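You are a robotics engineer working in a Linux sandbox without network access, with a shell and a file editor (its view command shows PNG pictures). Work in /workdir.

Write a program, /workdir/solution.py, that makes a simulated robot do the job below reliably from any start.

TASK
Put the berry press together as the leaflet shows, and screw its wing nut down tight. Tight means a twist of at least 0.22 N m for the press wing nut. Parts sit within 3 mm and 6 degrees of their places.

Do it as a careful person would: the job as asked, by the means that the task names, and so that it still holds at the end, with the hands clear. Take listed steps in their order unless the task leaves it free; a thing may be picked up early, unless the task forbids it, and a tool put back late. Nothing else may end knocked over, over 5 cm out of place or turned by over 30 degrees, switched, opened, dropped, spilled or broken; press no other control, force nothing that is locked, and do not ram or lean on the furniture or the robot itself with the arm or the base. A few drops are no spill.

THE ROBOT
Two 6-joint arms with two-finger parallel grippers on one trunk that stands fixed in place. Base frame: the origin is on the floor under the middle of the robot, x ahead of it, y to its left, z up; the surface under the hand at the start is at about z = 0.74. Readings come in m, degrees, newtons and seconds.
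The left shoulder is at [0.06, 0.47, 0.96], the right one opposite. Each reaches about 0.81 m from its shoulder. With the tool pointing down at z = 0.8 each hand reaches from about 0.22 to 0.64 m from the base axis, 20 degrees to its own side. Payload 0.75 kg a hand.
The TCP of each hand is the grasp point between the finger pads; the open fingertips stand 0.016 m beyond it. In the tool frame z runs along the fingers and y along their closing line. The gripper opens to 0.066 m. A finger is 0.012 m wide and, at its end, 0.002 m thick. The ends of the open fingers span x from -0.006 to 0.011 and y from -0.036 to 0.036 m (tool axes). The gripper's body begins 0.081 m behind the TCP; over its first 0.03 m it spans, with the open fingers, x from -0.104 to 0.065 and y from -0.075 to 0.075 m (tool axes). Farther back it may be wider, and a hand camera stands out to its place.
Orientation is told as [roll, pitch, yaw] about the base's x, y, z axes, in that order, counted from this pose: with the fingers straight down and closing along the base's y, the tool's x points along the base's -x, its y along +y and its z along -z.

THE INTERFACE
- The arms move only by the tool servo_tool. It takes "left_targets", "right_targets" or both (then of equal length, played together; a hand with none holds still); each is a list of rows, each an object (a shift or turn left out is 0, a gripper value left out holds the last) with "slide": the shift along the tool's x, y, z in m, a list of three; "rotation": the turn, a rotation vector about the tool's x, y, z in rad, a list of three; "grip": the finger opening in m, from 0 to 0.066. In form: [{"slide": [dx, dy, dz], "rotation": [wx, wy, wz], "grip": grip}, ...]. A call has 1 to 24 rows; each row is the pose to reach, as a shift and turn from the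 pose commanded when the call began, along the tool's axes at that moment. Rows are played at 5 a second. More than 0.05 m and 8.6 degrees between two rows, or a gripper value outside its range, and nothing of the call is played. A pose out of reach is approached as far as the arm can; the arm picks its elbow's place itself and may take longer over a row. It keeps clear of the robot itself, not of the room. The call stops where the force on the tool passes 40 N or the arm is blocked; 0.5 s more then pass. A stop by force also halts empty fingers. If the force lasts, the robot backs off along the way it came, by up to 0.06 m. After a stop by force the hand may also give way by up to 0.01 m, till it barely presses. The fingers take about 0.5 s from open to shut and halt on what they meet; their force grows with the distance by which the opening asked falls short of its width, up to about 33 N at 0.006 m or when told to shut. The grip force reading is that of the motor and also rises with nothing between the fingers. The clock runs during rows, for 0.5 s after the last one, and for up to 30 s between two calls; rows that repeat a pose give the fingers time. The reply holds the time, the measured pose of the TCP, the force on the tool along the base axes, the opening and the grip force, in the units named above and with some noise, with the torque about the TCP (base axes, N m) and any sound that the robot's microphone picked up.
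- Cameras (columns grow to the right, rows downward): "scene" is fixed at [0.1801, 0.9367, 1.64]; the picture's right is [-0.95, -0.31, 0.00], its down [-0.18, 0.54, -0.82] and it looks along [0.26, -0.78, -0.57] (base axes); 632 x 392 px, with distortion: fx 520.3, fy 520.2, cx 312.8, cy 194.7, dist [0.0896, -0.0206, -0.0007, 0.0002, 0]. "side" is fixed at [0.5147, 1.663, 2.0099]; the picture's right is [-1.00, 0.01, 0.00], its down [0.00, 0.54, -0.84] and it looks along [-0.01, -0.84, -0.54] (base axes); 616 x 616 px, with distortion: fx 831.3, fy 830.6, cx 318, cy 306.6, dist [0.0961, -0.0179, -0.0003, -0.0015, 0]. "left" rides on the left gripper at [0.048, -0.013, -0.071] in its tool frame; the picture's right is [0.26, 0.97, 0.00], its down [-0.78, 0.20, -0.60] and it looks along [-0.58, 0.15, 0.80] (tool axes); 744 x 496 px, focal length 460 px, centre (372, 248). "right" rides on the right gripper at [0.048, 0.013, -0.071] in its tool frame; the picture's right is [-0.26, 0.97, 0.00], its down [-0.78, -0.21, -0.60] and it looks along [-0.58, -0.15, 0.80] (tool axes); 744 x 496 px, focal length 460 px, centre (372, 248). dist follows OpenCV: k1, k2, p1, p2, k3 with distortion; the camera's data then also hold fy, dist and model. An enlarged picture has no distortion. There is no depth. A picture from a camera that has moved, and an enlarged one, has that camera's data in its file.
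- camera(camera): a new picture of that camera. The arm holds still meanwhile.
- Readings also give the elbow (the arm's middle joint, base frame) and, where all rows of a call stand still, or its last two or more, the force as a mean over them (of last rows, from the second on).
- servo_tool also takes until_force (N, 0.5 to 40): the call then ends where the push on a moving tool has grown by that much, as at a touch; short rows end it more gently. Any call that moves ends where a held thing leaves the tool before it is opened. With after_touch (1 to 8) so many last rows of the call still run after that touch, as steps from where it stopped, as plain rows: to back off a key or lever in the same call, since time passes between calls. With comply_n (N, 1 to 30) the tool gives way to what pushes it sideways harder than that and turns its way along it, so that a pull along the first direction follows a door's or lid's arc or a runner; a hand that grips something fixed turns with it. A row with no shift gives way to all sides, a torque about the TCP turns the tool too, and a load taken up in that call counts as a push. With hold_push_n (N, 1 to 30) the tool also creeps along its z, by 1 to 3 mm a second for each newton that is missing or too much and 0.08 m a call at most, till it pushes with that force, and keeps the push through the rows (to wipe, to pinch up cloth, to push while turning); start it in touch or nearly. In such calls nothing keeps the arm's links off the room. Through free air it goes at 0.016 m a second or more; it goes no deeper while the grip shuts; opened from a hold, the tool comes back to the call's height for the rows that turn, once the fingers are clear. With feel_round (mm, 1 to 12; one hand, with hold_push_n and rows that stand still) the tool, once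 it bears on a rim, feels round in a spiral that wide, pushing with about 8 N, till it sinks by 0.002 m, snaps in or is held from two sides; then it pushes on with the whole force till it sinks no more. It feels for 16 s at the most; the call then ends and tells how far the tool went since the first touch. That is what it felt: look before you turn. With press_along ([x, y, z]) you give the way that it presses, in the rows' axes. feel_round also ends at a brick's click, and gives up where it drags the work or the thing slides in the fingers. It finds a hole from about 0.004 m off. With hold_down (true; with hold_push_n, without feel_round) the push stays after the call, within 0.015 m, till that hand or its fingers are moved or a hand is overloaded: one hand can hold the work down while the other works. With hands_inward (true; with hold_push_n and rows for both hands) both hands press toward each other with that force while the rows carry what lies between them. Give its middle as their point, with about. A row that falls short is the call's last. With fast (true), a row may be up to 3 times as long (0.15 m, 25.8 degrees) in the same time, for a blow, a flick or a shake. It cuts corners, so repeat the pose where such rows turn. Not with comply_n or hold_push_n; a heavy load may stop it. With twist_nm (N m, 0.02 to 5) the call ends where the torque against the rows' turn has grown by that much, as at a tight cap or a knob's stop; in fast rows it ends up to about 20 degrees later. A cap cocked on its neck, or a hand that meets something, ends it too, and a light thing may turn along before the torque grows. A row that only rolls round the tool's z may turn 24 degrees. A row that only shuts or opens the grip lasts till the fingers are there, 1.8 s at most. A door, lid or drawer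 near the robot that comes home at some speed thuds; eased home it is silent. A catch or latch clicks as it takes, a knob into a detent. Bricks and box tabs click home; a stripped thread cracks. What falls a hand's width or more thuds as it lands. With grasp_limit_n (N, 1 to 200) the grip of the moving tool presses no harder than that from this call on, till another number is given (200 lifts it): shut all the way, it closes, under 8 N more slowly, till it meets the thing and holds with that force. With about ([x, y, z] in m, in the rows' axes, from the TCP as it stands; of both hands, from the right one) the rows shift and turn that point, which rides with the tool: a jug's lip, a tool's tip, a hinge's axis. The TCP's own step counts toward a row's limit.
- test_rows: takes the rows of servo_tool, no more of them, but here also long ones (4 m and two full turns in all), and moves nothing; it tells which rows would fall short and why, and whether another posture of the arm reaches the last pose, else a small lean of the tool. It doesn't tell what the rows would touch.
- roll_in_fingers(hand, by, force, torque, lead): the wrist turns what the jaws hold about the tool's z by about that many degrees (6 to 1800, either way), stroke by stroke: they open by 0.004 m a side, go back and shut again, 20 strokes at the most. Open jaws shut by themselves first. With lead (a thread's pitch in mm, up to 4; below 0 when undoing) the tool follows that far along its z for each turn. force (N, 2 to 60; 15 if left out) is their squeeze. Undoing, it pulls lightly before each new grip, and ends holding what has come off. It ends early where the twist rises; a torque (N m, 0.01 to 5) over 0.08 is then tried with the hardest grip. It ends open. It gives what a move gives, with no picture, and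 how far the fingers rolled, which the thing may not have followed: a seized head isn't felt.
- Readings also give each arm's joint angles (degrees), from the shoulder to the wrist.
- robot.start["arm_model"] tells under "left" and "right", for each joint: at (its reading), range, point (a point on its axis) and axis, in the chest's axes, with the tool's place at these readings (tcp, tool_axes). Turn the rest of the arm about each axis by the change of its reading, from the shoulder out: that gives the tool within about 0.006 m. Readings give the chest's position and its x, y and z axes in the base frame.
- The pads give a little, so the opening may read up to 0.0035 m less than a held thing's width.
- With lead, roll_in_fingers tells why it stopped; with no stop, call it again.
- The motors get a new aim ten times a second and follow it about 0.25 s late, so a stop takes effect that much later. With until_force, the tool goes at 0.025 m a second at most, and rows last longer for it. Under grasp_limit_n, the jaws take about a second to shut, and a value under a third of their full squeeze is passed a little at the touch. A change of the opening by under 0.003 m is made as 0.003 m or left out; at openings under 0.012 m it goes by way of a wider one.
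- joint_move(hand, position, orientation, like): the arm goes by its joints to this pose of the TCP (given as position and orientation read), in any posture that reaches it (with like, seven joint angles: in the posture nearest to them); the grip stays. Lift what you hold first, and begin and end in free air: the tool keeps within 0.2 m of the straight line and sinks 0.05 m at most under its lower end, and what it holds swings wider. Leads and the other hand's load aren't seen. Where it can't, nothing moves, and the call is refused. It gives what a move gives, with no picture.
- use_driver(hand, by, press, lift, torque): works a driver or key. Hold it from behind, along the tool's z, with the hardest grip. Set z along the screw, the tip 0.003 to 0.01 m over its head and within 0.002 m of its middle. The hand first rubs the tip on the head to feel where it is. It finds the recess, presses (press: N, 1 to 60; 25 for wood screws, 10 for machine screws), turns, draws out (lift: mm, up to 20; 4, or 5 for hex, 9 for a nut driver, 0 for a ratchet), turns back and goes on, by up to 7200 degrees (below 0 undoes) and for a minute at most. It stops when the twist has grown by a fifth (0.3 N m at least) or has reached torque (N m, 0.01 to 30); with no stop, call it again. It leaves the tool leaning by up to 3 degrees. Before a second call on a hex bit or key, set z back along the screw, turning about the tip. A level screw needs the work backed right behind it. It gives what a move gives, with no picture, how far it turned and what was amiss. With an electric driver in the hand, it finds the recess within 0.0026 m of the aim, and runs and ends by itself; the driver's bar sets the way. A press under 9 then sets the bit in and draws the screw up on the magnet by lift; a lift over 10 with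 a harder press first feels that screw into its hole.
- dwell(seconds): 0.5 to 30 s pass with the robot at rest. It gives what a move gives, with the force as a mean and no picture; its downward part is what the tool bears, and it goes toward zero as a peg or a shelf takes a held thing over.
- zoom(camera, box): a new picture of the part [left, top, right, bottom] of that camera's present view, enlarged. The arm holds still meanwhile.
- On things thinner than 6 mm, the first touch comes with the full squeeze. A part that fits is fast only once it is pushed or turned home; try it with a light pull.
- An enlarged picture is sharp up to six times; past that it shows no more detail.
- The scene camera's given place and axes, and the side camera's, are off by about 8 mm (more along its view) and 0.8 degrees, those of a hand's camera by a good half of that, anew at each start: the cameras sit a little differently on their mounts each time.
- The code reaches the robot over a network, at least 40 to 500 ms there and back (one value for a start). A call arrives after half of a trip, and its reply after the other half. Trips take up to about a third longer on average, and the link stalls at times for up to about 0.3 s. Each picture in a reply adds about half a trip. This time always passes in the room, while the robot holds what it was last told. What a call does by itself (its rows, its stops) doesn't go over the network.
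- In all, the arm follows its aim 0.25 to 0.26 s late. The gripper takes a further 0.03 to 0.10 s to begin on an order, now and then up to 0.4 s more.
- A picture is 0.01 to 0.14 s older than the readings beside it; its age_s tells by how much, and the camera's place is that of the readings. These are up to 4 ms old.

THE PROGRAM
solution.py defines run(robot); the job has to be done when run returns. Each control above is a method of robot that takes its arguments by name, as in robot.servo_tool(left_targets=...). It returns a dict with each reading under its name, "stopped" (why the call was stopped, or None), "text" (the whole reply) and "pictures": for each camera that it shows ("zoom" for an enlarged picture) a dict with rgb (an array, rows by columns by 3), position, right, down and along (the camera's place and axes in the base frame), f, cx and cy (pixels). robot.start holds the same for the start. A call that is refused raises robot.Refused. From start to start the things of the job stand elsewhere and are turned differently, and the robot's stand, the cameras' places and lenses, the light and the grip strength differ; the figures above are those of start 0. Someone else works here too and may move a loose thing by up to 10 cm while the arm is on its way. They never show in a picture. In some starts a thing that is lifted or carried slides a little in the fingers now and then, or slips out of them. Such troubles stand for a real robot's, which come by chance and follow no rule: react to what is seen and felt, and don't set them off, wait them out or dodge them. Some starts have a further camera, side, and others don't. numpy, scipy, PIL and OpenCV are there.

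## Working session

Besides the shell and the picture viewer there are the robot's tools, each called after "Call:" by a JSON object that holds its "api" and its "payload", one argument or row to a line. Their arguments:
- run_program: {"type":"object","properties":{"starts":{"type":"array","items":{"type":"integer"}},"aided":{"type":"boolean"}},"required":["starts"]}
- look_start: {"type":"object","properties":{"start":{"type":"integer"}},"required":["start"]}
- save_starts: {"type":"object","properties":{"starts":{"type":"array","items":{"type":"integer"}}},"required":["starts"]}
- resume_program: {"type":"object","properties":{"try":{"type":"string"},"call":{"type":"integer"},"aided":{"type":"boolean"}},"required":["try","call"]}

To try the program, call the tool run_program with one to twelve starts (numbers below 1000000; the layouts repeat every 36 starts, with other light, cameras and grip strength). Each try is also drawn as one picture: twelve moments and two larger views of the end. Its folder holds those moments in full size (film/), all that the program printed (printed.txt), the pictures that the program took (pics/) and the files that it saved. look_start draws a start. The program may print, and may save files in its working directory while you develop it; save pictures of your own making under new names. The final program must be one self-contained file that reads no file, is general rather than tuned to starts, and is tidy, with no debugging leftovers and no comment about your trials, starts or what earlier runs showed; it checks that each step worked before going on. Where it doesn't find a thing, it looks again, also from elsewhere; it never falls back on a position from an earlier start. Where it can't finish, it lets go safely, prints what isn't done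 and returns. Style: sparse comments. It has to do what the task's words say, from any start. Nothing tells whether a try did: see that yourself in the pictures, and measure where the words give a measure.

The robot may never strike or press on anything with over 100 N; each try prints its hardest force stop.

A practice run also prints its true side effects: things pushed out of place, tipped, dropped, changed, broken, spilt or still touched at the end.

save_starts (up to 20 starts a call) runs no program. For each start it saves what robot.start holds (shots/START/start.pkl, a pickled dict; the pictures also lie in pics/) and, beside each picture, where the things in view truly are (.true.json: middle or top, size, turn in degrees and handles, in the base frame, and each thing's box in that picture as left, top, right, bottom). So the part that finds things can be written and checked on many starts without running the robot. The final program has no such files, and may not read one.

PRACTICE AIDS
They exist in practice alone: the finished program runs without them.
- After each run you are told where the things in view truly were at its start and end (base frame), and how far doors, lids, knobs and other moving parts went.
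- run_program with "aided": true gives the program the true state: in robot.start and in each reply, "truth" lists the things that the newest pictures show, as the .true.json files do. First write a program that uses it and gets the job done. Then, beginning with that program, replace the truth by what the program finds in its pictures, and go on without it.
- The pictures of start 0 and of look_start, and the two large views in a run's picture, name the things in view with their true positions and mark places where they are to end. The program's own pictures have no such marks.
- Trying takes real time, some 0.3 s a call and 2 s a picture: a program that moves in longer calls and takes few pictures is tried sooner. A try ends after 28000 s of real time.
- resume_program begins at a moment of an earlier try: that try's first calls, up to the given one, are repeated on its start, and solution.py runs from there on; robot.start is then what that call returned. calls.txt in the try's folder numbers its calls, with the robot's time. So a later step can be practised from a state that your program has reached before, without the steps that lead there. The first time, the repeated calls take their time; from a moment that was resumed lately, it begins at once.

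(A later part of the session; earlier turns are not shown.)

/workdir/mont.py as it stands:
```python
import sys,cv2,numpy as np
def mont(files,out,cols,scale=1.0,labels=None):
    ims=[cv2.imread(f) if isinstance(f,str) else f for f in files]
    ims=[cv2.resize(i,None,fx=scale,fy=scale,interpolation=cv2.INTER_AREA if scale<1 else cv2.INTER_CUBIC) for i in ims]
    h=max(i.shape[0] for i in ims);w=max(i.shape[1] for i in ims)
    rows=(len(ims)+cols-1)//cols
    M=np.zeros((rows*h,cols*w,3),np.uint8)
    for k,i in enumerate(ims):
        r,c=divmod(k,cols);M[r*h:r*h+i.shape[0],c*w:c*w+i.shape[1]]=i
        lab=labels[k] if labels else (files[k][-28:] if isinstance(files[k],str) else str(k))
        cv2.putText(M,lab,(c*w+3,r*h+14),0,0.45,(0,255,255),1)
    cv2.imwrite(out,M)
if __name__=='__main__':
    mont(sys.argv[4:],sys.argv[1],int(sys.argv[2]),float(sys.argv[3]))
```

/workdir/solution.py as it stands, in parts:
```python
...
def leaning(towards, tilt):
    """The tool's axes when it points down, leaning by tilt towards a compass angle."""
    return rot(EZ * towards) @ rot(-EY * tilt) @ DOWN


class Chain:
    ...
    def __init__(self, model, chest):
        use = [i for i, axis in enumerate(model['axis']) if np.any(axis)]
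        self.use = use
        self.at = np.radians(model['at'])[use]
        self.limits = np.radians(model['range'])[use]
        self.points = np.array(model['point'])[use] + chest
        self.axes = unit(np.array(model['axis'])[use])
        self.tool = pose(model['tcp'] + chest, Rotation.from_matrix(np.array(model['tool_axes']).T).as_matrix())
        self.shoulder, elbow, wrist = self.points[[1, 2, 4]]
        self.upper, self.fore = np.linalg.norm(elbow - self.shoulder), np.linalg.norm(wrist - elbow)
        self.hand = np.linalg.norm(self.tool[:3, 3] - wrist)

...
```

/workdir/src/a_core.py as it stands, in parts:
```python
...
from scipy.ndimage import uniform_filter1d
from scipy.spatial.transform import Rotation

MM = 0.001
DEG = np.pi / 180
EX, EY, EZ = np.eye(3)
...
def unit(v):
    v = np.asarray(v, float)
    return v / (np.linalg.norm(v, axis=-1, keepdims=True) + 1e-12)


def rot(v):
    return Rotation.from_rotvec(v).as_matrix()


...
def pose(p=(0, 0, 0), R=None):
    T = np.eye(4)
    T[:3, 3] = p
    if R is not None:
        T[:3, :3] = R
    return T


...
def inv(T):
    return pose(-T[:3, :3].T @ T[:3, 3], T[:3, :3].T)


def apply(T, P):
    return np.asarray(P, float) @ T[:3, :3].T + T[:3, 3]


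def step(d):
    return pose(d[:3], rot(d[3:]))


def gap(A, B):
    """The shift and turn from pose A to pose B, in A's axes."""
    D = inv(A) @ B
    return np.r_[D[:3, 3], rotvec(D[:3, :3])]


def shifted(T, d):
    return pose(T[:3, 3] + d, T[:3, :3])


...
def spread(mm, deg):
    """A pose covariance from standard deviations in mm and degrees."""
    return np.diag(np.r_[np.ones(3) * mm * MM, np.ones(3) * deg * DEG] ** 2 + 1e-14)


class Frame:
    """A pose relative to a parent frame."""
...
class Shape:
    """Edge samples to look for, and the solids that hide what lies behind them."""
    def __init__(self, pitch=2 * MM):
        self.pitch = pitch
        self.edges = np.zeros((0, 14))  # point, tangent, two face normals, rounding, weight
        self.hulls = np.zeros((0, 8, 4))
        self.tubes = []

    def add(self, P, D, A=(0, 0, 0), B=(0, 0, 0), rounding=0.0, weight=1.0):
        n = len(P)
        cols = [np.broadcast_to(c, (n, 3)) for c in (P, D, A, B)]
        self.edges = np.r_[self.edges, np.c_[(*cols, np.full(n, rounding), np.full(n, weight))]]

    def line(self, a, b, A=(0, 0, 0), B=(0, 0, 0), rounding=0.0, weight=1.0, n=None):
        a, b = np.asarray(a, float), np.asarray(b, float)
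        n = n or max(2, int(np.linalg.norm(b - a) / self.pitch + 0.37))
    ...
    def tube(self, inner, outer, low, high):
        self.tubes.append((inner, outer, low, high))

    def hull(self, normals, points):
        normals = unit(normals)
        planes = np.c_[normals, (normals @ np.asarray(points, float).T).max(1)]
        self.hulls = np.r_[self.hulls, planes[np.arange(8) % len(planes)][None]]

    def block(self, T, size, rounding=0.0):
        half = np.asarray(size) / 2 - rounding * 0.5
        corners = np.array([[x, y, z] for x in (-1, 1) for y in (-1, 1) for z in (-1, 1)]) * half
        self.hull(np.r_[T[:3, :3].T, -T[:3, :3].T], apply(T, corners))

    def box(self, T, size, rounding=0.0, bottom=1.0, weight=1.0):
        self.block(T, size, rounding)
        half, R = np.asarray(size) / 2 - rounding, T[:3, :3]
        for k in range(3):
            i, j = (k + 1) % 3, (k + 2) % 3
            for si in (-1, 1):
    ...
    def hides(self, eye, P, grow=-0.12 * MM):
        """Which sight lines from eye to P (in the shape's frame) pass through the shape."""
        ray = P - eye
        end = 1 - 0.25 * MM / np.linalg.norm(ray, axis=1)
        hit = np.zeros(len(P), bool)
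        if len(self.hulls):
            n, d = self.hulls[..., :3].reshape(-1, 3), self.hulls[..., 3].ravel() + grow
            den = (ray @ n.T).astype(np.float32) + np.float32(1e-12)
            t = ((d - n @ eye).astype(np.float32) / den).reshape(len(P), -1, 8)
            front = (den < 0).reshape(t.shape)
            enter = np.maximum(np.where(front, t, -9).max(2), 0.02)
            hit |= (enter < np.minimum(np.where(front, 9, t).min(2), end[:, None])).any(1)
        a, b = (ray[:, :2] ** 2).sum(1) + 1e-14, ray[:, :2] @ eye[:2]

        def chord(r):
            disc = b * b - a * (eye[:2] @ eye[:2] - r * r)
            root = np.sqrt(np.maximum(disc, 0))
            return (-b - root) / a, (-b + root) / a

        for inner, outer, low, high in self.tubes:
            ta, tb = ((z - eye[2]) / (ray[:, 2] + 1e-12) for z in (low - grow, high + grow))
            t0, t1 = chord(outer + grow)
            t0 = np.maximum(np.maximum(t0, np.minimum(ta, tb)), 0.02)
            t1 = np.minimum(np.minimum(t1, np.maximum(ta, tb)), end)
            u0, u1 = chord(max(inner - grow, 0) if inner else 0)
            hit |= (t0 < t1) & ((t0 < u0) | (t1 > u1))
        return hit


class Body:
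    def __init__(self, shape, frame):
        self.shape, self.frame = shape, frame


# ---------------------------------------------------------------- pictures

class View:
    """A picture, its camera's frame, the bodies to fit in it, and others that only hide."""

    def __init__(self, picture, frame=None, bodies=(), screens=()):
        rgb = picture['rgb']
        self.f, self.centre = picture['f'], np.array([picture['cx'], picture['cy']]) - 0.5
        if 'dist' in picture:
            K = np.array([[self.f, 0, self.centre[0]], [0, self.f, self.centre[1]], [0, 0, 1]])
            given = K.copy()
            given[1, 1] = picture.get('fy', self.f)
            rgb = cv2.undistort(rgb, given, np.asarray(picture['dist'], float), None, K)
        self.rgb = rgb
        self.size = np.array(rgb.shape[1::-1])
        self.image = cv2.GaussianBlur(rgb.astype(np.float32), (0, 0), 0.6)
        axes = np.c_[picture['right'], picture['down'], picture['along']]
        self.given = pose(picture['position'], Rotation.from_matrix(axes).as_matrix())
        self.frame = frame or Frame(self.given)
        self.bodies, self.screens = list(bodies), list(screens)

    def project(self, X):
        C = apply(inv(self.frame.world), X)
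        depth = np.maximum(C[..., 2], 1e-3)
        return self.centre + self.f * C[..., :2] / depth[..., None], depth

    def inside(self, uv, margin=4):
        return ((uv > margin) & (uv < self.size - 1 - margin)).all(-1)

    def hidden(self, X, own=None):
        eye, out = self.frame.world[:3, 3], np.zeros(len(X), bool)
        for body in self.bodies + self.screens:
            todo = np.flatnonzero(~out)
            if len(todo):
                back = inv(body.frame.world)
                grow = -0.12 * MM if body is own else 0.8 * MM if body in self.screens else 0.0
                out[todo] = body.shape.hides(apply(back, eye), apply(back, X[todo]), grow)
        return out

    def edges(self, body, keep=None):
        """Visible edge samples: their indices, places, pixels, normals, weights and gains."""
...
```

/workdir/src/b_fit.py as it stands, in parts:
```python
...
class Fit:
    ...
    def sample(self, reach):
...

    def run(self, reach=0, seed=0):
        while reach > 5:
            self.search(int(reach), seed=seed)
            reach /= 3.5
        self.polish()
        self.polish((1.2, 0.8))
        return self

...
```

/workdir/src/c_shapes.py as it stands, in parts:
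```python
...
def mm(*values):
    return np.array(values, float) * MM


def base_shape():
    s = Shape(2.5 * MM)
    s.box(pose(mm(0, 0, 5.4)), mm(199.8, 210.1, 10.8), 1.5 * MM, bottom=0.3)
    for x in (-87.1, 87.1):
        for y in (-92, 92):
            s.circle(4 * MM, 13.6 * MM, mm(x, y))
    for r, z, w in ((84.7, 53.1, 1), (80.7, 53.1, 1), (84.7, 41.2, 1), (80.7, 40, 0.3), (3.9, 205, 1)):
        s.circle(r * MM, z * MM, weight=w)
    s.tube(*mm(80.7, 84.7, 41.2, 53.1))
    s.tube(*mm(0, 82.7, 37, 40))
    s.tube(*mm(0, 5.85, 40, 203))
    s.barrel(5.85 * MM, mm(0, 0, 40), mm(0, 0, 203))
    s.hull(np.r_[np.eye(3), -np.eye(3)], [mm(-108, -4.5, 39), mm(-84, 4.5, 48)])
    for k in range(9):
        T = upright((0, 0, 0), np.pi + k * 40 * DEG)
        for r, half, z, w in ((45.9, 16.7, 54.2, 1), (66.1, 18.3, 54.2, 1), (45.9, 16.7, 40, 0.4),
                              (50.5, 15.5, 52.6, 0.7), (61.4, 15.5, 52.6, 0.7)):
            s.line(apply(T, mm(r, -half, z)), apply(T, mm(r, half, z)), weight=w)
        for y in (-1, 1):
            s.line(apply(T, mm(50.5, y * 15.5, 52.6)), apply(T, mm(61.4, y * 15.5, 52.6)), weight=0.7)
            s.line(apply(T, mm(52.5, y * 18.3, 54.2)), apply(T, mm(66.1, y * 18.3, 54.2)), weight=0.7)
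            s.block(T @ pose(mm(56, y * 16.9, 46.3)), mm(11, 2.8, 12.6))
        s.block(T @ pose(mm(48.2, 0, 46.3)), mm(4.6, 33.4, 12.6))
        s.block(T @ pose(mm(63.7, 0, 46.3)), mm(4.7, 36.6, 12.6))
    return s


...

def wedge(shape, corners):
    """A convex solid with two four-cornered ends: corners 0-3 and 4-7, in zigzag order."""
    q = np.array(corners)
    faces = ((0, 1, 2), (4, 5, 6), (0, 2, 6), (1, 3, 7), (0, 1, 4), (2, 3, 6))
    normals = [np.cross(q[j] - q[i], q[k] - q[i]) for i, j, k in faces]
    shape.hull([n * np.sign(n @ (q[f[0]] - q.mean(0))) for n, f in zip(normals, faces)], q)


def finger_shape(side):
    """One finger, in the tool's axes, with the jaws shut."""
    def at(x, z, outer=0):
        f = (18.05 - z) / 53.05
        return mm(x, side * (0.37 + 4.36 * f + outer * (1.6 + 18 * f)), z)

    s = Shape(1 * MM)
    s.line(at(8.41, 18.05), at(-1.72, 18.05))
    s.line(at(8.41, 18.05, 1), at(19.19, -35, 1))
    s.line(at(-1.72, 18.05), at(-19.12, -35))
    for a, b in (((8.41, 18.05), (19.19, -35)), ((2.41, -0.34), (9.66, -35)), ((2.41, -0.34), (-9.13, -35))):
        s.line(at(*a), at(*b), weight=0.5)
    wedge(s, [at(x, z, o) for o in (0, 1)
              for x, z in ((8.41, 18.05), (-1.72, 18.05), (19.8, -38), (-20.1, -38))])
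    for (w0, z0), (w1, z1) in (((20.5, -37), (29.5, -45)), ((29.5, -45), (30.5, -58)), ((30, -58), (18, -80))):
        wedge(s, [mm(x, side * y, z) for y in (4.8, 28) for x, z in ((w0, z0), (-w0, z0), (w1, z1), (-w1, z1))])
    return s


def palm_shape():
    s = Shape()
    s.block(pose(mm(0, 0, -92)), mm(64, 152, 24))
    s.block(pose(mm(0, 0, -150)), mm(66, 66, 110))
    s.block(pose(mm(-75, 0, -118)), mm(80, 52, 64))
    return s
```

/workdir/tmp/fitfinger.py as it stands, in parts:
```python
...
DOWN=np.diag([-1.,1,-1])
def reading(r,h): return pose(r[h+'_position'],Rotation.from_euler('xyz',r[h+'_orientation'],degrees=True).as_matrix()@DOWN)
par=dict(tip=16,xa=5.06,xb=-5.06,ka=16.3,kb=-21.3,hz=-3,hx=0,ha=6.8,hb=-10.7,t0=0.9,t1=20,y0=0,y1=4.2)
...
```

```bash
cd /workdir
python3 - <<'E'
s=open('src/a_core.py').read()
s=s.replace("""        self.tubes = []

""","""        self.tubes = []
        self.cells = []
        self.low, self.high = np.full(3, np.inf), np.full(3, -np.inf)

    def bound(self, points):
        self.low = np.minimum(self.low, np.min(points, 0))
        self.high = np.maximum(self.high, np.max(points, 0))

""")
s=s.replace("""        self.tubes.append((inner, outer, low, high))

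    def hull(self, normals, points):
        normals = unit(normals)
        planes = np.c_[normals, (normals @ np.asarray(points, float).T).max(1)]
        self.hulls = np.r_[self.hulls, planes[np.arange(8) % len(planes)][None]]

    def block(self, T, size, rounding=0.0):
        half = np.asarray(size) / 2 - rounding * 0.5
        corners = np.array([[x, y, z] for x in (-1, 1) for y in (-1, 1) for z in (-1, 1)]) * half
        self.hull(np.r_[T[:3, :3].T, -T[:3, :3].T], apply(T, corners))
""","""        self.tubes.append((inner, outer, low, high))
        self.bound([(-outer, -outer, low), (outer, outer, high)])

    def wedge(self, corners):
        \"\"\"A convex solid with eight corners, ordered like those of a 2 x 2 x 2 array.\"\"\"
        q = np.array(corners, float)
        i, j, k = np.array([(0, 1, 2), (4, 5, 6), (0, 2, 6), (1, 3, 7), (0, 1, 4), (2, 3, 6)]).T
        normals = unit(np.cross(q[j] - q[i], q[k] - q[i]))
        normals *= np.sign((normals * (q[i] - q.mean(0))).sum(1, keepdims=True))
        self.hulls = np.r_[self.hulls, np.c_[normals, (normals @ q.T).max(1)][None]]
        self.cells.append(q.reshape(2, 2, 2, 3))
        self.bound(q)

    def block(self, T, size, rounding=0.0):
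        half = np.asarray(size) / 2 - rounding * 0.5
        self.wedge(apply(T, [half * (x, y, z) for x in (-1, 1) for y in (-1, 1) for z in (-1, 1)]))
""")
s=s.replace("np.zeros((0, 8, 4))","np.zeros((0, 6, 4))").replace("reshape(len(P), -1, 8)","reshape(len(P), -1, 6)")
s=s.replace("""        return hit


class Body:""","""        return hit

    def distance(self, P):
        \"\"\"A lower bound on the signed distance of each point from the shape.\"\"\"
        d = np.full(len(P), np.inf)
        if len(self.hulls):
            planes = self.hulls.reshape(-1, 4).astype(np.float32)
            beyond = planes[:, :3] @ P.T.astype(np.float32) - planes[:, 3:]
            d = beyond.reshape(-1, 6, len(P)).max(1).min(0)
        r = np.hypot(P[:, 0], P[:, 1])
        for inner, outer, low, high in self.tubes:
            dr = np.maximum(inner - r, r - outer) if inner else r - outer
            dz = np.maximum(low - P[:, 2], P[:, 2] - high)
            outside = np.hypot(np.maximum(dr, 0), np.maximum(dz, 0))
            d = np.minimum(d, outside + np.minimum(np.maximum(dr, dz), 0))
        return d

    def skin(self, spacing):
        \"\"\"Points spread over the shape's surface.\"\"\"
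        out = []
        for cell in self.cells:
            shares = []
            for axis in range(3):
                length = np.linalg.norm(np.diff(cell, axis=axis), axis=-1).max()
                t = np.linspace(0, 1, int(length / spacing) + 2)
                shares.append(np.c_[1 - t, t])
            grid = np.einsum('ai,bj,ck,ijkx->abcx', *shares, cell)
            face = np.ones(grid.shape[:3], bool)
            face[1:-1, 1:-1, 1:-1] = False
            out.append(grid[face])
        for _, r, low, high in self.tubes:
            a = np.linspace(0, 2 * np.pi, int(2 * np.pi * r / spacing) + 3)[1:]
            for z in np.linspace(low, high, int((high - low) / spacing) + 2):
                out.append(np.c_[r * np.cos(a), r * np.sin(a), np.full(len(a), z)])
        return np.concatenate(out)


class Body:""")
s=s.replace("""            todo = np.flatnonzero(~out)
            if len(todo):
                back = inv(body.frame.world)
                grow = -0.12 * MM if body is own else 0.8 * MM if body in self.screens else 0.0
                out[todo] = body.shape.hides(apply(back, eye), apply(back, X[todo]), grow)
""","""            back, shape = inv(body.frame.world), body.shape
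            o, P = apply(back, eye), apply(back, X)
            ends = [(corner - o) / (P - o + 1e-12) for corner in (shape.low - MM, shape.high + MM)]
            near = np.maximum(np.minimum(*ends).max(1), 0) < np.minimum(np.maximum(*ends).min(1), 1)
            todo = np.flatnonzero(near & ~out)
            if len(todo):
                grow = -0.12 * MM if body is own else 0.8 * MM if body in self.screens else 0.0
                out[todo] = shape.hides(o, P[todo], grow)
""")
open('src/a_core.py','w').write(s)

s=open('src/c_shapes.py').read()
s=s.replace("s.hull(np.r_[np.eye(3), -np.eye(3)], [mm(-108, -4.5, 39), mm(-84, 4.5, 48)])","s.block(pose(mm(-96, 0, 43.5)), mm(24, 9, 9))")
a=s.index("def wedge(shape"); b=s.index("def finger_shape")
s=s[:a]+s[b:]
s=s.replace("wedge(s, [","s.wedge([")
s=s[:s.index("def palm_shape")]+'''def palm_shape():
    s = Shape()
    for side in (-1, 1):
        s.wedge([mm(x * half, side * y, z) for y, half in ((0, 35), (76, 22)) for x in (-1, 1) for z in (-80, -104)])
    s.block(pose(mm(0, 0, -165)), mm(72, 72, 130))
    s.block(pose(mm(-55, 0, -125)), mm(44, 36, 36))
    s.wedge([mm(x, y, z) for y in (-24, 24) for x, z in ((-105, -80), (-66, -99), (-124, -117), (-85, -137))])
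    return s


def link_shape(length):
    s = Shape()
    s.block(pose([0, 0, length / 2]), [0.09, 0.08, length + 0.06])
    return s
'''
open('src/c_shapes.py','w').write(s)

s=open('src/b_fit.py').read()
s=s.replace("""    def run(self, reach=0, seed=0):
        while""","""    def doubt(self):
        \"\"\"How many pixels the edges may lie from where they are expected.\"\"\"
        got = self.sample(1)
        return 0 if got is None else 3 * np.percentile(np.sqrt((got[0] @ self.cov * got[0]).sum(1)), 85)

    def run(self, reach=None, seed=0):
        reach = min(self.doubt(), 90) if reach is None else reach
        while""")
open('src/b_fit.py','w').write(s)
E
cat > src/d_arm.py <<'E'


# ---------------------------------------------------------------- arm geometry

DOWN = np.diag([-1.0, 1.0, -1.0])


def leaning(towards, tilt):
    """The tool's axes when it points down, leaning by tilt towards a compass angle."""
    return rot(EZ * towards) @ rot(-EY * tilt) @ DOWN


def about(axis, angles):
    """Rotation matrices about the y (1) or z (2) axis."""
    i, j = (2, 0) if axis == 1 else (0, 1)
    R = np.zeros(np.shape(angles) + (3, 3))
    R[..., axis, axis] = 1
    R[..., i, i] = R[..., j, j] = np.cos(angles)
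    R[..., j, i] = np.sin(angles)
    R[..., i, j] = -R[..., j, i]
    return R


def between(A, B, n):
    """n poses on the straight way from A (left out) to B."""
    d = gap(A, B)
    return np.array([A @ step(d * (i + 1) / n) for i in range(n)])


def read_pose(reply, hand):
    R = Rotation.from_euler('xyz', reply[hand + '_orientation'], degrees=True).as_matrix()
    return pose(reply[hand + '_position'], R @ DOWN)


class Chain:
    """One arm's kinematics. Joints: swing, shoulder, elbow, forearm roll, wrist, tool roll."""

    def __init__(self, model, chest):
        self.use = [i for i, axis in enumerate(model['axis']) if np.any(axis)]
        self.shoulder, elbow, wrist = (np.array(model['point'])[self.use] + chest)[[1, 2, 4]]
        tool = pose(model['tcp'] + chest, np.array(model['tool_axes']).T)
        ends = [self.shoulder, elbow, wrist, tool[:3, 3]]
        self.upper, self.fore, self.hand = np.linalg.norm(np.diff(ends, axis=0), axis=1)
        q = self.inverse(tool)
        self.signs = np.sign((self.axes(q)[1] * np.array(model['axis'])[self.use]).sum(1))
        self.zero = q - self.signs * np.radians(model['at'])[self.use]
        self.limits = np.sort(self.zero + self.signs * np.radians(model['range'])[self.use].T, axis=0)
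        self.limits[0, 2] = 14 * DEG  # short of the stretched elbow
        self.limits[0, 4] = 10 * DEG  # short of the straight wrist

    def links(self, q):
        """The poses of upper arm, forearm and tool."""
        swing = about(2, q[..., 0])
        R = [swing @ about(1, q[..., 1]), swing @ about(1, q[..., 1] + q[..., 2])]
        R.append(R[1] @ about(2, q[..., 3]) @ about(1, q[..., 4]) @ about(2, q[..., 5]))
        elbow = self.shoulder + self.upper * R[0][..., 2]
        tcp = elbow + self.fore * R[1][..., 2] + self.hand * R[2][..., 2]
        T = np.zeros((3,) + q.shape[:-1] + (4, 4))
        T[..., 3, 3] = 1
        for i, p in enumerate((self.shoulder, elbow, tcp)):
            T[i, ..., :3, :3], T[i, ..., :3, 3] = R[i], p
        return T

    def forward(self, q):
        return self.links(q)[2]

    def axes(self, q):
        upper, fore, tool = self.links(q)
        wrist = tool[:3, 3] - self.hand * tool[:3, 2]
        points = [self.shoulder, self.shoulder, fore[:3, 3], wrist, wrist, wrist]
        pitch = fore[:3, :3] @ about(2, q[3])[:, 1]
        return np.array(points), np.array([EZ, upper[:3, 1], upper[:3, 1], fore[:3, 2], pitch, tool[:3, 2]])

    def jacobian(self, q):
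        """The TCP's shift and turn per joint, in the base's axes."""
        points, axes = self.axes(q)
        return np.r_[np.cross(axes, self.forward(q)[:3, 3] - points).T, axes.T]

    def inverse(self, T):
        """The joints for a pose; beyond reach, the elbow's angle comes out below zero."""
        w = T[..., :3, 3] - self.hand * T[..., :3, 2] - self.shoulder
        cosine = ((w * w).sum(-1) - self.upper ** 2 - self.fore ** 2) / (2 * self.upper * self.fore)
        bend = np.arccos(np.clip(cosine, -1, 1))
        swing = np.arctan2(w[..., 1], w[..., 0])
        lift = (np.arctan2(np.hypot(w[..., 0], w[..., 1]), w[..., 2])
                - np.arctan2(self.fore * np.sin(bend), self.upper + self.fore * np.cos(bend)))
        W = np.swapaxes(about(2, swing) @ about(1, lift + bend), -1, -2) @ T[..., :3, :3]
        return np.stack([swing, lift, np.where(cosine > 1, 1 - cosine, bend),
                         np.arctan2(W[..., 1, 2], W[..., 0, 2]), np.arccos(np.clip(W[..., 2, 2], -1, 1)),
                         np.arctan2(W[..., 2, 1], -W[..., 2, 0])], -1)

    def room(self, q):
        """How far the joints are from their nearest limit."""
        return np.minimum(q - self.limits[0], self.limits[1] - q).min(-1)


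class ArmError:
    """A Kalman filter for how far the tool truly lies from where the motors read it.

    State: joint offsets, their slopes, a tool offset, a shift, and a local remainder.
    """

    LOCAL = np.r_[np.full(3, 0.7 * MM), np.full(3, 0.15 * DEG)]

    def __init__(self, chain):
        self.chain, self.x = chain, np.zeros(27)
        self.middle = np.array([0, 45, 60, 0, 50, 0]) * DEG
        self.P = np.diag(np.r_[np.array([1, 1.2, 1.2, 1.5, 2.5, 2]) * DEG, np.full(6, 0.006),
                               np.full(3, 2 * MM), np.full(3, 0.5 * DEG), np.full(3, 10 * MM),
                               self.LOCAL] ** 2)
        self.last = None

    def joints(self, q):
        return q + self.x[:6] + self.x[6:12] * (q - self.middle)

    def tool_offset(self):
        return step(self.x[12:18] + self.x[21:])

    def true(self, q):
        T = self.chain.forward(self.joints(q)) @ self.tool_offset()
        T[..., :3, 3] += self.x[18:21]
        return T

    def solve(self, T):
        """The joint readings at which the tool truly stands at T."""
        T = np.array(T)
        T[..., :3, 3] -= self.x[18:21]
        q = self.chain.inverse(T @ inv(self.tool_offset()))
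        return (q - self.x[:6] + self.x[6:12] * self.middle) / (1 + self.x[6:12])

    def gain(self, q):
        Rt = self.true(q)[:3, :3].T
        J = np.kron(np.eye(2), Rt) @ self.chain.jacobian(self.joints(q))
        return np.c_[J, J * (q - self.middle), np.eye(6), np.r_[Rt, np.zeros((3, 3))], np.eye(6)]

    def travel(self, q):
        if self.last is not None:
            keep = np.exp(-np.linalg.norm((q - self.last) * [1, 1, 1, 0.5, 0.5, 0.5]) / 0.8)
            scale = np.r_[np.ones(21), np.full(6, keep)]
            self.x, self.P = self.x * scale, self.P * np.outer(scale, scale)
            self.P[21:, 21:] += np.diag(self.LOCAL ** 2) * (1 - keep ** 2)
        self.last = q

    def covariance(self, q):
        H = self.gain(q)
        return H @ self.P @ H.T + spread(0.25, 0.06)

    def learn(self, q, T, cov):
        """Takes in a fitted tool pose, whose fit began from covariance(q)."""
        S = self.covariance(q)
        K = self.P @ self.gain(q).T @ np.linalg.inv(S)
        self.x = self.x + K @ gap(self.true(q), T)
        self.P = self.P - K @ (S - cov) @ K.T


class Friction:
    """Learns how each joint trails its aim: a sag, plus a dead band against the way it moves."""

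    def __init__(self, chain):
        self.chain = chain
        self.x = np.array([[0, 0, 0.3], [0, 2.2, 0.7], [0, 1.7, 0.6], [0, 0, 0.3], [0, 0, 0.3], [0, 0, 0.4]]) * DEG
        self.P = np.tile(np.diag(np.array([0.1, 0.4, 0.15]) * DEG) ** 2, (6, 1, 1))

    def terms(self, q, way):
        upper, fore, hand = np.sin(q[1]), np.sin(q[1] + q[2]), np.sin(q[1] + q[2] + q[4] * np.cos(q[3]))
        lever = np.array([0, 0.3 * upper + 0.25 * fore + 0.07 * hand, 0.3 * fore + 0.1 * hand, 0, 0, 0])
        return np.c_[np.ones(6), lever, -way * np.ones(6)]

    def lag(self, q, way):
        return (self.terms(q, way) * self.x).sum(1)

    def learn(self, q, way, lag, travelled):
        drift = np.diag(np.array([0.12, 0.1, 0.06]) * DEG) ** 2 * min(travelled + 0.08, 1)
        for j, h in enumerate(self.terms(q, way)):
            self.P[j] += drift
            if way[j]:
                k = self.P[j] @ h / (h @ self.P[j] @ h + (0.07 * DEG) ** 2)
                self.x[j] += k * np.clip(lag[j] - h @ self.x[j], -0.6 * DEG, 0.6 * DEG)
                self.P[j] -= np.outer(k, h @ self.P[j])
        self.x[:, 2] = np.clip(self.x[:, 2], 0.1 * DEG, 1.5 * DEG)
E
cat > src/e_hand.py <<'E'


# ---------------------------------------------------------------- a hand

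OPEN = 0.066
FINGERS = {side: finger_shape(side) for side in (1, -1)}
PALM = palm_shape()


class Trouble(Exception):
    """A step did not work."""


class Hand:
    def __init__(self, robot, name, listeners):
        self.robot, self.name, self.listeners = robot, name, listeners
        start = robot.start
        self.chain = Chain(start['arm_model'][name], np.array(start['chest position']))
        self.error, self.friction = ArmError(self.chain), Friction(self.chain)
        self.tool = Frame(np.eye(4))
        self.given_mount = inv(read_pose(start, name)) @ View(start['pictures'][name]).given
        self.camera = Frame(self.given_mount, self.tool)
        self.fingers = [Body(FINGERS[side], Frame(np.eye(4), self.tool)) for side in (1, -1)]
        self.lens = Shape()
        self.lens.block(self.given_mount @ pose(mm(0, 0, -9)), mm(19, 19, 19))
        self.links = [Body(link_shape(length), Frame(np.eye(4))) for length in (self.chain.upper, self.chain.fore)]
        self.bodies = self.fingers + self.links + [Body(PALM, self.tool), Body(self.lens, self.tool)]
        self.finger_skin = [np.r_[FINGERS[side].skin(0.012), FINGERS[side].edges[::3, :3]] for side in (1, -1)]
        self.palm_skin = np.r_[PALM.skin(0.016), self.lens.skin(0.01)]
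        self.link_skin = [body.shape.skin(0.05) for body in self.links]
        self.held, self.aim, self.stopped = None, None, None
        listeners.append(self)
        self.hear(start)

    def hear(self, reply):
        self.angles = reply[self.name + '_joint angles']
        self.width = reply[self.name + '_gripper_width']
        self.squeeze = reply[self.name + '_finger_force']
        self.force = np.array(reply[self.name + '_force'])
        self.torque = np.array(reply[self.name + '_ft_torque'])
        for finger, side in zip(self.fingers, (1, -1)):
            finger.frame.T = pose(EY * side * self.width / 2)
        self.read(read_pose(reply, self.name))

    def read(self, T):
        self.q = self.chain.inverse(T)
        self.error.travel(self.q)
        self.refresh()

    def refresh(self):
        self.tool.T = self.error.true(self.q)
        for link, T in zip(self.links, self.chain.links(self.q)):
            link.frame.T = T

    def call(self, control, **arguments):
        reply = getattr(self.robot, control)(**arguments)
        for hand in self.listeners:
            hand.hear(reply)
        return reply

    def picture(self):
        picture = self.robot.camera(camera=self.name)['pictures'][self.name]
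        view = View(picture, self.camera)
        self.read(view.given @ inv(self.given_mount))
        return view

    def jump(self, q):
        """Goes by the joints, in free air; this also tells for sure what the arm is aimed at."""
        T = self.chain.forward(q)
        like = np.array(self.angles, float)
        like[self.chain.use] = np.degrees((q - self.chain.zero) * self.chain.signs)
        angles = Rotation.from_matrix(T[:3, :3] @ DOWN).as_euler('xyz', degrees=True)
        reply = self.call('joint_move', hand=self.name, position=T[:3, 3].tolist(),
                          orientation=angles.tolist(), like=like.tolist())
        if reply['stopped']:
            raise Trouble('the %s arm was stopped: %s' % (self.name, reply['stopped']))
        self.aim = T

    def play(self, aims, grip=None, **options):
        """Plays aim poses as rows. Gives False if the robot stopped on the way."""
        rows, last = [], self.aim
        for T in aims:
            d = gap(last, T)
            n = int(max(np.linalg.norm(d[:3]) / 0.045, np.linalg.norm(d[3:]) / (8 * DEG))) + 1
            rows.extend(between(last, T, n))
            last = T
        for i in range(0, len(rows), 24):
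            moves = [gap(self.aim, T) for T in rows[i:i + 24]]
            targets = [dict(slide=d[:3].tolist(), rotation=d[3:].tolist()) for d in moves]
            if grip is not None:
                targets[0]['grip'] = float(np.clip(grip, 0, OPEN))
            self.stopped = self.call('servo_tool', **{self.name + '_targets': targets}, **options)['stopped']
            if self.stopped:
                self.aim = self.chain.forward(self.q - self.friction.lag(self.q, 0))
                return False
            self.aim = rows[i:i + 24][-1]
        return True

    def follow(self, path, free=True, relax=True, grip=None):
        """Follows joint readings, aiming ahead of each joint by its friction."""
        start, last, way, aims = self.q, self.q, np.zeros(6), []
        least = np.array([0.025, 0.025, 0.025, 0.08, 0.08, 0.1]) * DEG
        for q in path:
            moved = np.abs(q - last) > least / len(path)
            turned = np.where(moved, np.sign(q - last), way)
            if not aims:
                aims.append(last - self.friction.lag(last, 0.8 * turned))
            way, last = turned, q
            aims.append(q - self.friction.lag(q, way))
        final = aims[-1]
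        aims += [final] * 2
        if relax:
            aims.append(last - self.friction.lag(last, 0))
        done = self.play(self.chain.forward(np.array(aims)), grip)
        if done and free:
            sure = way * (way * (self.q - start) > 2 * least)
            self.friction.learn(self.q, sure, self.q - final, np.linalg.norm(self.q - start))
        return done

    def glide(self, T, pace=0.006, **options):
        """Moves the tool straight to T, by pace metres a row."""
        d = gap(self.tool.T, T)
        n = int(max(np.linalg.norm(d[:3]), 0.15 * np.linalg.norm(d[3:])) / pace) + 1
        path = self.error.solve(between(self.tool.T, T, n))
        if self.chain.room(path).min() < min(-3 * DEG, self.chain.room(self.q) - DEG):
            raise Trouble('out of the %s arm\'s reach' % self.name)
        return self.follow(path, **options)

    def miss(self, T, point=(0, 0, 0)):
        """How far a point of the tool is from where it would be at T, and the turn between."""
        shift = apply(T, point) - apply(self.tool.T, point)
        return np.linalg.norm(shift), np.linalg.norm(gap(self.tool.T, T)[3:])

    def settle(self, T, within=0.5 * MM, point=(0, 0, 0), tries=5, pace=0.006):
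        for _ in range(tries):
            shift, turn = self.miss(T, point)
            if shift < within and turn < within * 15:
                return
            if not self.glide(T, pace):
                raise Trouble('the %s arm was stopped: %s' % (self.name, self.stopped))

    def grip(self, width, rows=4):
        self.play([self.aim] * rows, width)
        return self.width
E
cat > src/f_space.py <<'E'


# ---------------------------------------------------------------- free space and paths

class Space:
    """Distances between one moving hand and everything else."""

    FAR = 0.04

    def __init__(self, hand, obstacles, table, width=None, load=None):
        self.hand, self.table = hand, table
        self.obstacles = [(body.shape, inv(body.frame.world)) for body in obstacles]
        width = hand.width if width is None else width
        fingers = [skin + EY * side * width / 2 for skin, side in zip(hand.finger_skin, (1, -1))]
        self.points = np.concatenate(fingers + [hand.palm_skin] + ([] if load is None else [load]))

    def measure(self, T, points):
        X = points @ np.swapaxes(T[:, :3, :3], 1, 2) + T[:, None, :3, 3]
        low, high = X.min(1), X.max(1)
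        least = np.minimum(low[:, 2] - self.table, self.FAR)
        middle, radius = (low + high) / 2, np.linalg.norm(high - low, axis=1) / 2
        for shape, back in self.obstacles:
            c = apply(back, middle)
            off = np.linalg.norm(c - np.clip(c, shape.low, shape.high), axis=1)
            rows = np.flatnonzero(off < radius + self.FAR)
            if len(rows):
                P = apply(back, X[rows])
                i, j = np.nonzero(((P > shape.low - self.FAR) & (P < shape.high + self.FAR)).all(2))
                if len(i):
                    np.minimum.at(least, rows[i], shape.distance(P[i, j]))
        return least

    def clearance(self, Q):
        Q = np.atleast_2d(Q)
        least = self.measure(self.hand.error.true(Q), self.points)
        for T, skin in zip(self.hand.chain.links(Q), self.hand.link_skin):
            least = np.minimum(least, self.measure(T, skin))
        return least

    def rate(self, poses):
        """The least joint room and clearance over tool poses that follow one another."""
        Q = self.hand.error.solve(poses)
        room = self.hand.chain.room(Q).min()
        if room < 0 or (len(Q) > 1 and np.abs(np.diff(Q, axis=0)).max() > 2):
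            return min(room, -1e-3), -1.0
        return room, self.clearance(Q).min()

    def length(self, a, b):
        d = np.abs(b - a)
        return np.linalg.norm(d * [0.6, 0.6, 0.45, 0.13, 0.25, 0.12], axis=-1)

    def passable(self, a, b, need):
        n = int(self.length(a, b) / 0.014) + 2
        Q = a + np.linspace(0, 1, n)[:, None] * (b - a)
        return all((self.clearance(part) > need(part)).all() for part in (Q[2::4], Q) if len(part))

    def route(self, goal, margin=0.018):
        """Joint waypoints to goal, by a lazily checked road map."""
        start, error, rng = self.hand.q, self.hand.error, np.random.default_rng(0)
        ends = np.array([start, goal])
        tight = self.clearance(ends) - 1.5 * MM

        def need(Q):
            return np.minimum(margin, np.min([c + 0.12 * self.length(e, Q) for c, e in zip(tight, ends)], 0))

        if self.passable(start, goal, need):
            return [goal]
        for count in (60, 250):
            poses = []
            for _ in range(count):
                share = rng.choice([0, 0, 1, 1, rng.random()])
                T = error.true(start + share * (goal - start))
                inward = unit((self.hand.chain.shoulder - T[:3, 3]) * [1, 1, 0])
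                d = EZ * rng.uniform(0, 0.2) + inward * rng.uniform(0, 0.15) * rng.integers(2)
                poses.append(shifted(T, d + rng.normal(0, 0.0003 * count, 3) * rng.integers(2)))
            nodes = error.solve(poses)
            nodes = nodes[self.hand.chain.room(nodes) > 2 * DEG]
            nodes = np.r_[ends, nodes[self.clearance(nodes) > need(nodes)]] if len(nodes) else ends
            cost = self.length(nodes[:, None], nodes[None]) + 0.04
            cost[0, 1] = cost[1, 0] = np.inf
            checked = set()
            for _ in range(4 * count):
                total, before = dijkstra(cost, indices=1, return_predecessors=True)
                if np.isinf(total[0]):
                    break
                way = [0]
                while way[-1] != 1:
                    way.append(before[way[-1]])
                for i, j in zip(way, way[1:]):
                    if (i, j) not in checked and not self.passable(nodes[i], nodes[j], need):
                        cost[i, j] = cost[j, i] = np.inf
                        break
                    checked.add((i, j))
                else:
                    return list(nodes[way[1:]])
        raise Trouble('no free way for the %s arm' % self.hand.name)

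    def travel(self, T, pace=0.03):
        hand = self.hand
        for q in self.route(hand.error.solve(T)):
            n = int(1.3 * self.length(hand.q, q) / pace) + 2
            t = np.linspace(0, 1, n + 1)[1:, None]
            eased = 0.4 * t + 0.6 * t * t * (3 - 2 * t)
            if not hand.follow(hand.q + eased * (q - hand.q)):
                raise Trouble('the %s arm was stopped: %s' % (hand.name, hand.stopped))
E
sed -i 's/^from scipy.spatial.transform/from scipy.sparse.csgraph import dijkstra\nfrom scipy.spatial.transform/' src/a_core.py
python3 - <<'E'
import sys; sys.path.insert(0,'/workdir')
from dev import *
log,start=pickle.load(open('runs/008_start5/log.pkl','rb'))
class R: pass
R.start=start
for h in('left','right'):
    H=Hand(R,h,[]); print(H.chain.zero/DEG,H.chain.signs,H.chain.limits.round(2)/DEG,len(H.palm_skin),len(H.finger_skin[0]),len(H.link_skin[0]))
    D=[gap(H.given_mount,inv(read_pose(r,h))@View(p).given)/np.r_[[MM]*3,[DEG]*3] for hh,t,c,r,p in log if hh==h and p]
    print(np.mean(D,0),np.std(D,0))
    print(np.std([(H.chain.inverse(read_pose(r,h))-H.chain.zero-H.chain.signs*np.radians(r[h+'_joint angles'])[H.chain.use])/DEG for hh,t,c,r,p in log if hh==h],0))
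    for hh,t,c,r,p in log:
        if hh==h and t=='big' and h=='left':
            q=H.chain.inverse(read_pose(r,h)); print(((q-H.chain.inverse(c))-H.friction.lag(q,0))[1:3]/DEG,end=' ')
E
```

```text
[ -0.0187  11.2296 -11.2398   0.0333  -0.0213  -0.0533] [-1.  1.  1. -1.  1. -1.] [[-174.7521  -92.8192   13.751  -174.7521    9.7403 -175.3251]
 [ 174.7521   81.36    166.7307  174.7521  126.0507  174.7521]] 566 356 74
[-0.2283 -0.3769 -0.4738 -0.0038 -0.0397 -0.0012] [0.2456 0.1792 0.1682 0.0345 0.0332 0.0261]
[0.0367 0.0417 0.0626 0.0622 0.0587 0.0701]
[-0.2671  0.1854] [ 1.0804 -0.5427] [-0.4577  0.4158] [ 0.8415 -0.4518] [-0.6768  0.8139] [ 0.7534 -0.2094] [-0.7641  0.9136] [ 0.6531 -0.1361] [-0.81    0.9641] [-0.8104  1.005 ] [-0.5122  0.2845] [ 0.8182 -0.4628] [-0.6966  0.6369] [ 0.7657 -0.5059] [-0.5413  0.5589] [-0.5469  0.3781] [  0.0085  11.213  -11.2118  -0.0364  -0.0278   0.0367] [1. 1. 1. 1. 1. 1.] [[-174.7521  -92.8192   13.751  -174.7521    9.7403 -174.7521]
 [ 174.7521   81.36    166.7307  174.7521  126.0507  174.7521]] 566 356 74
[-0.0674 -0.1048  0.2846  0.0184  0.0002 -0.0024] [0.1678 0.214  0.1625 0.034  0.035  0.0276]
[0.0344 0.0404 0.0516 0.0537 0.0571 0.0775]
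```

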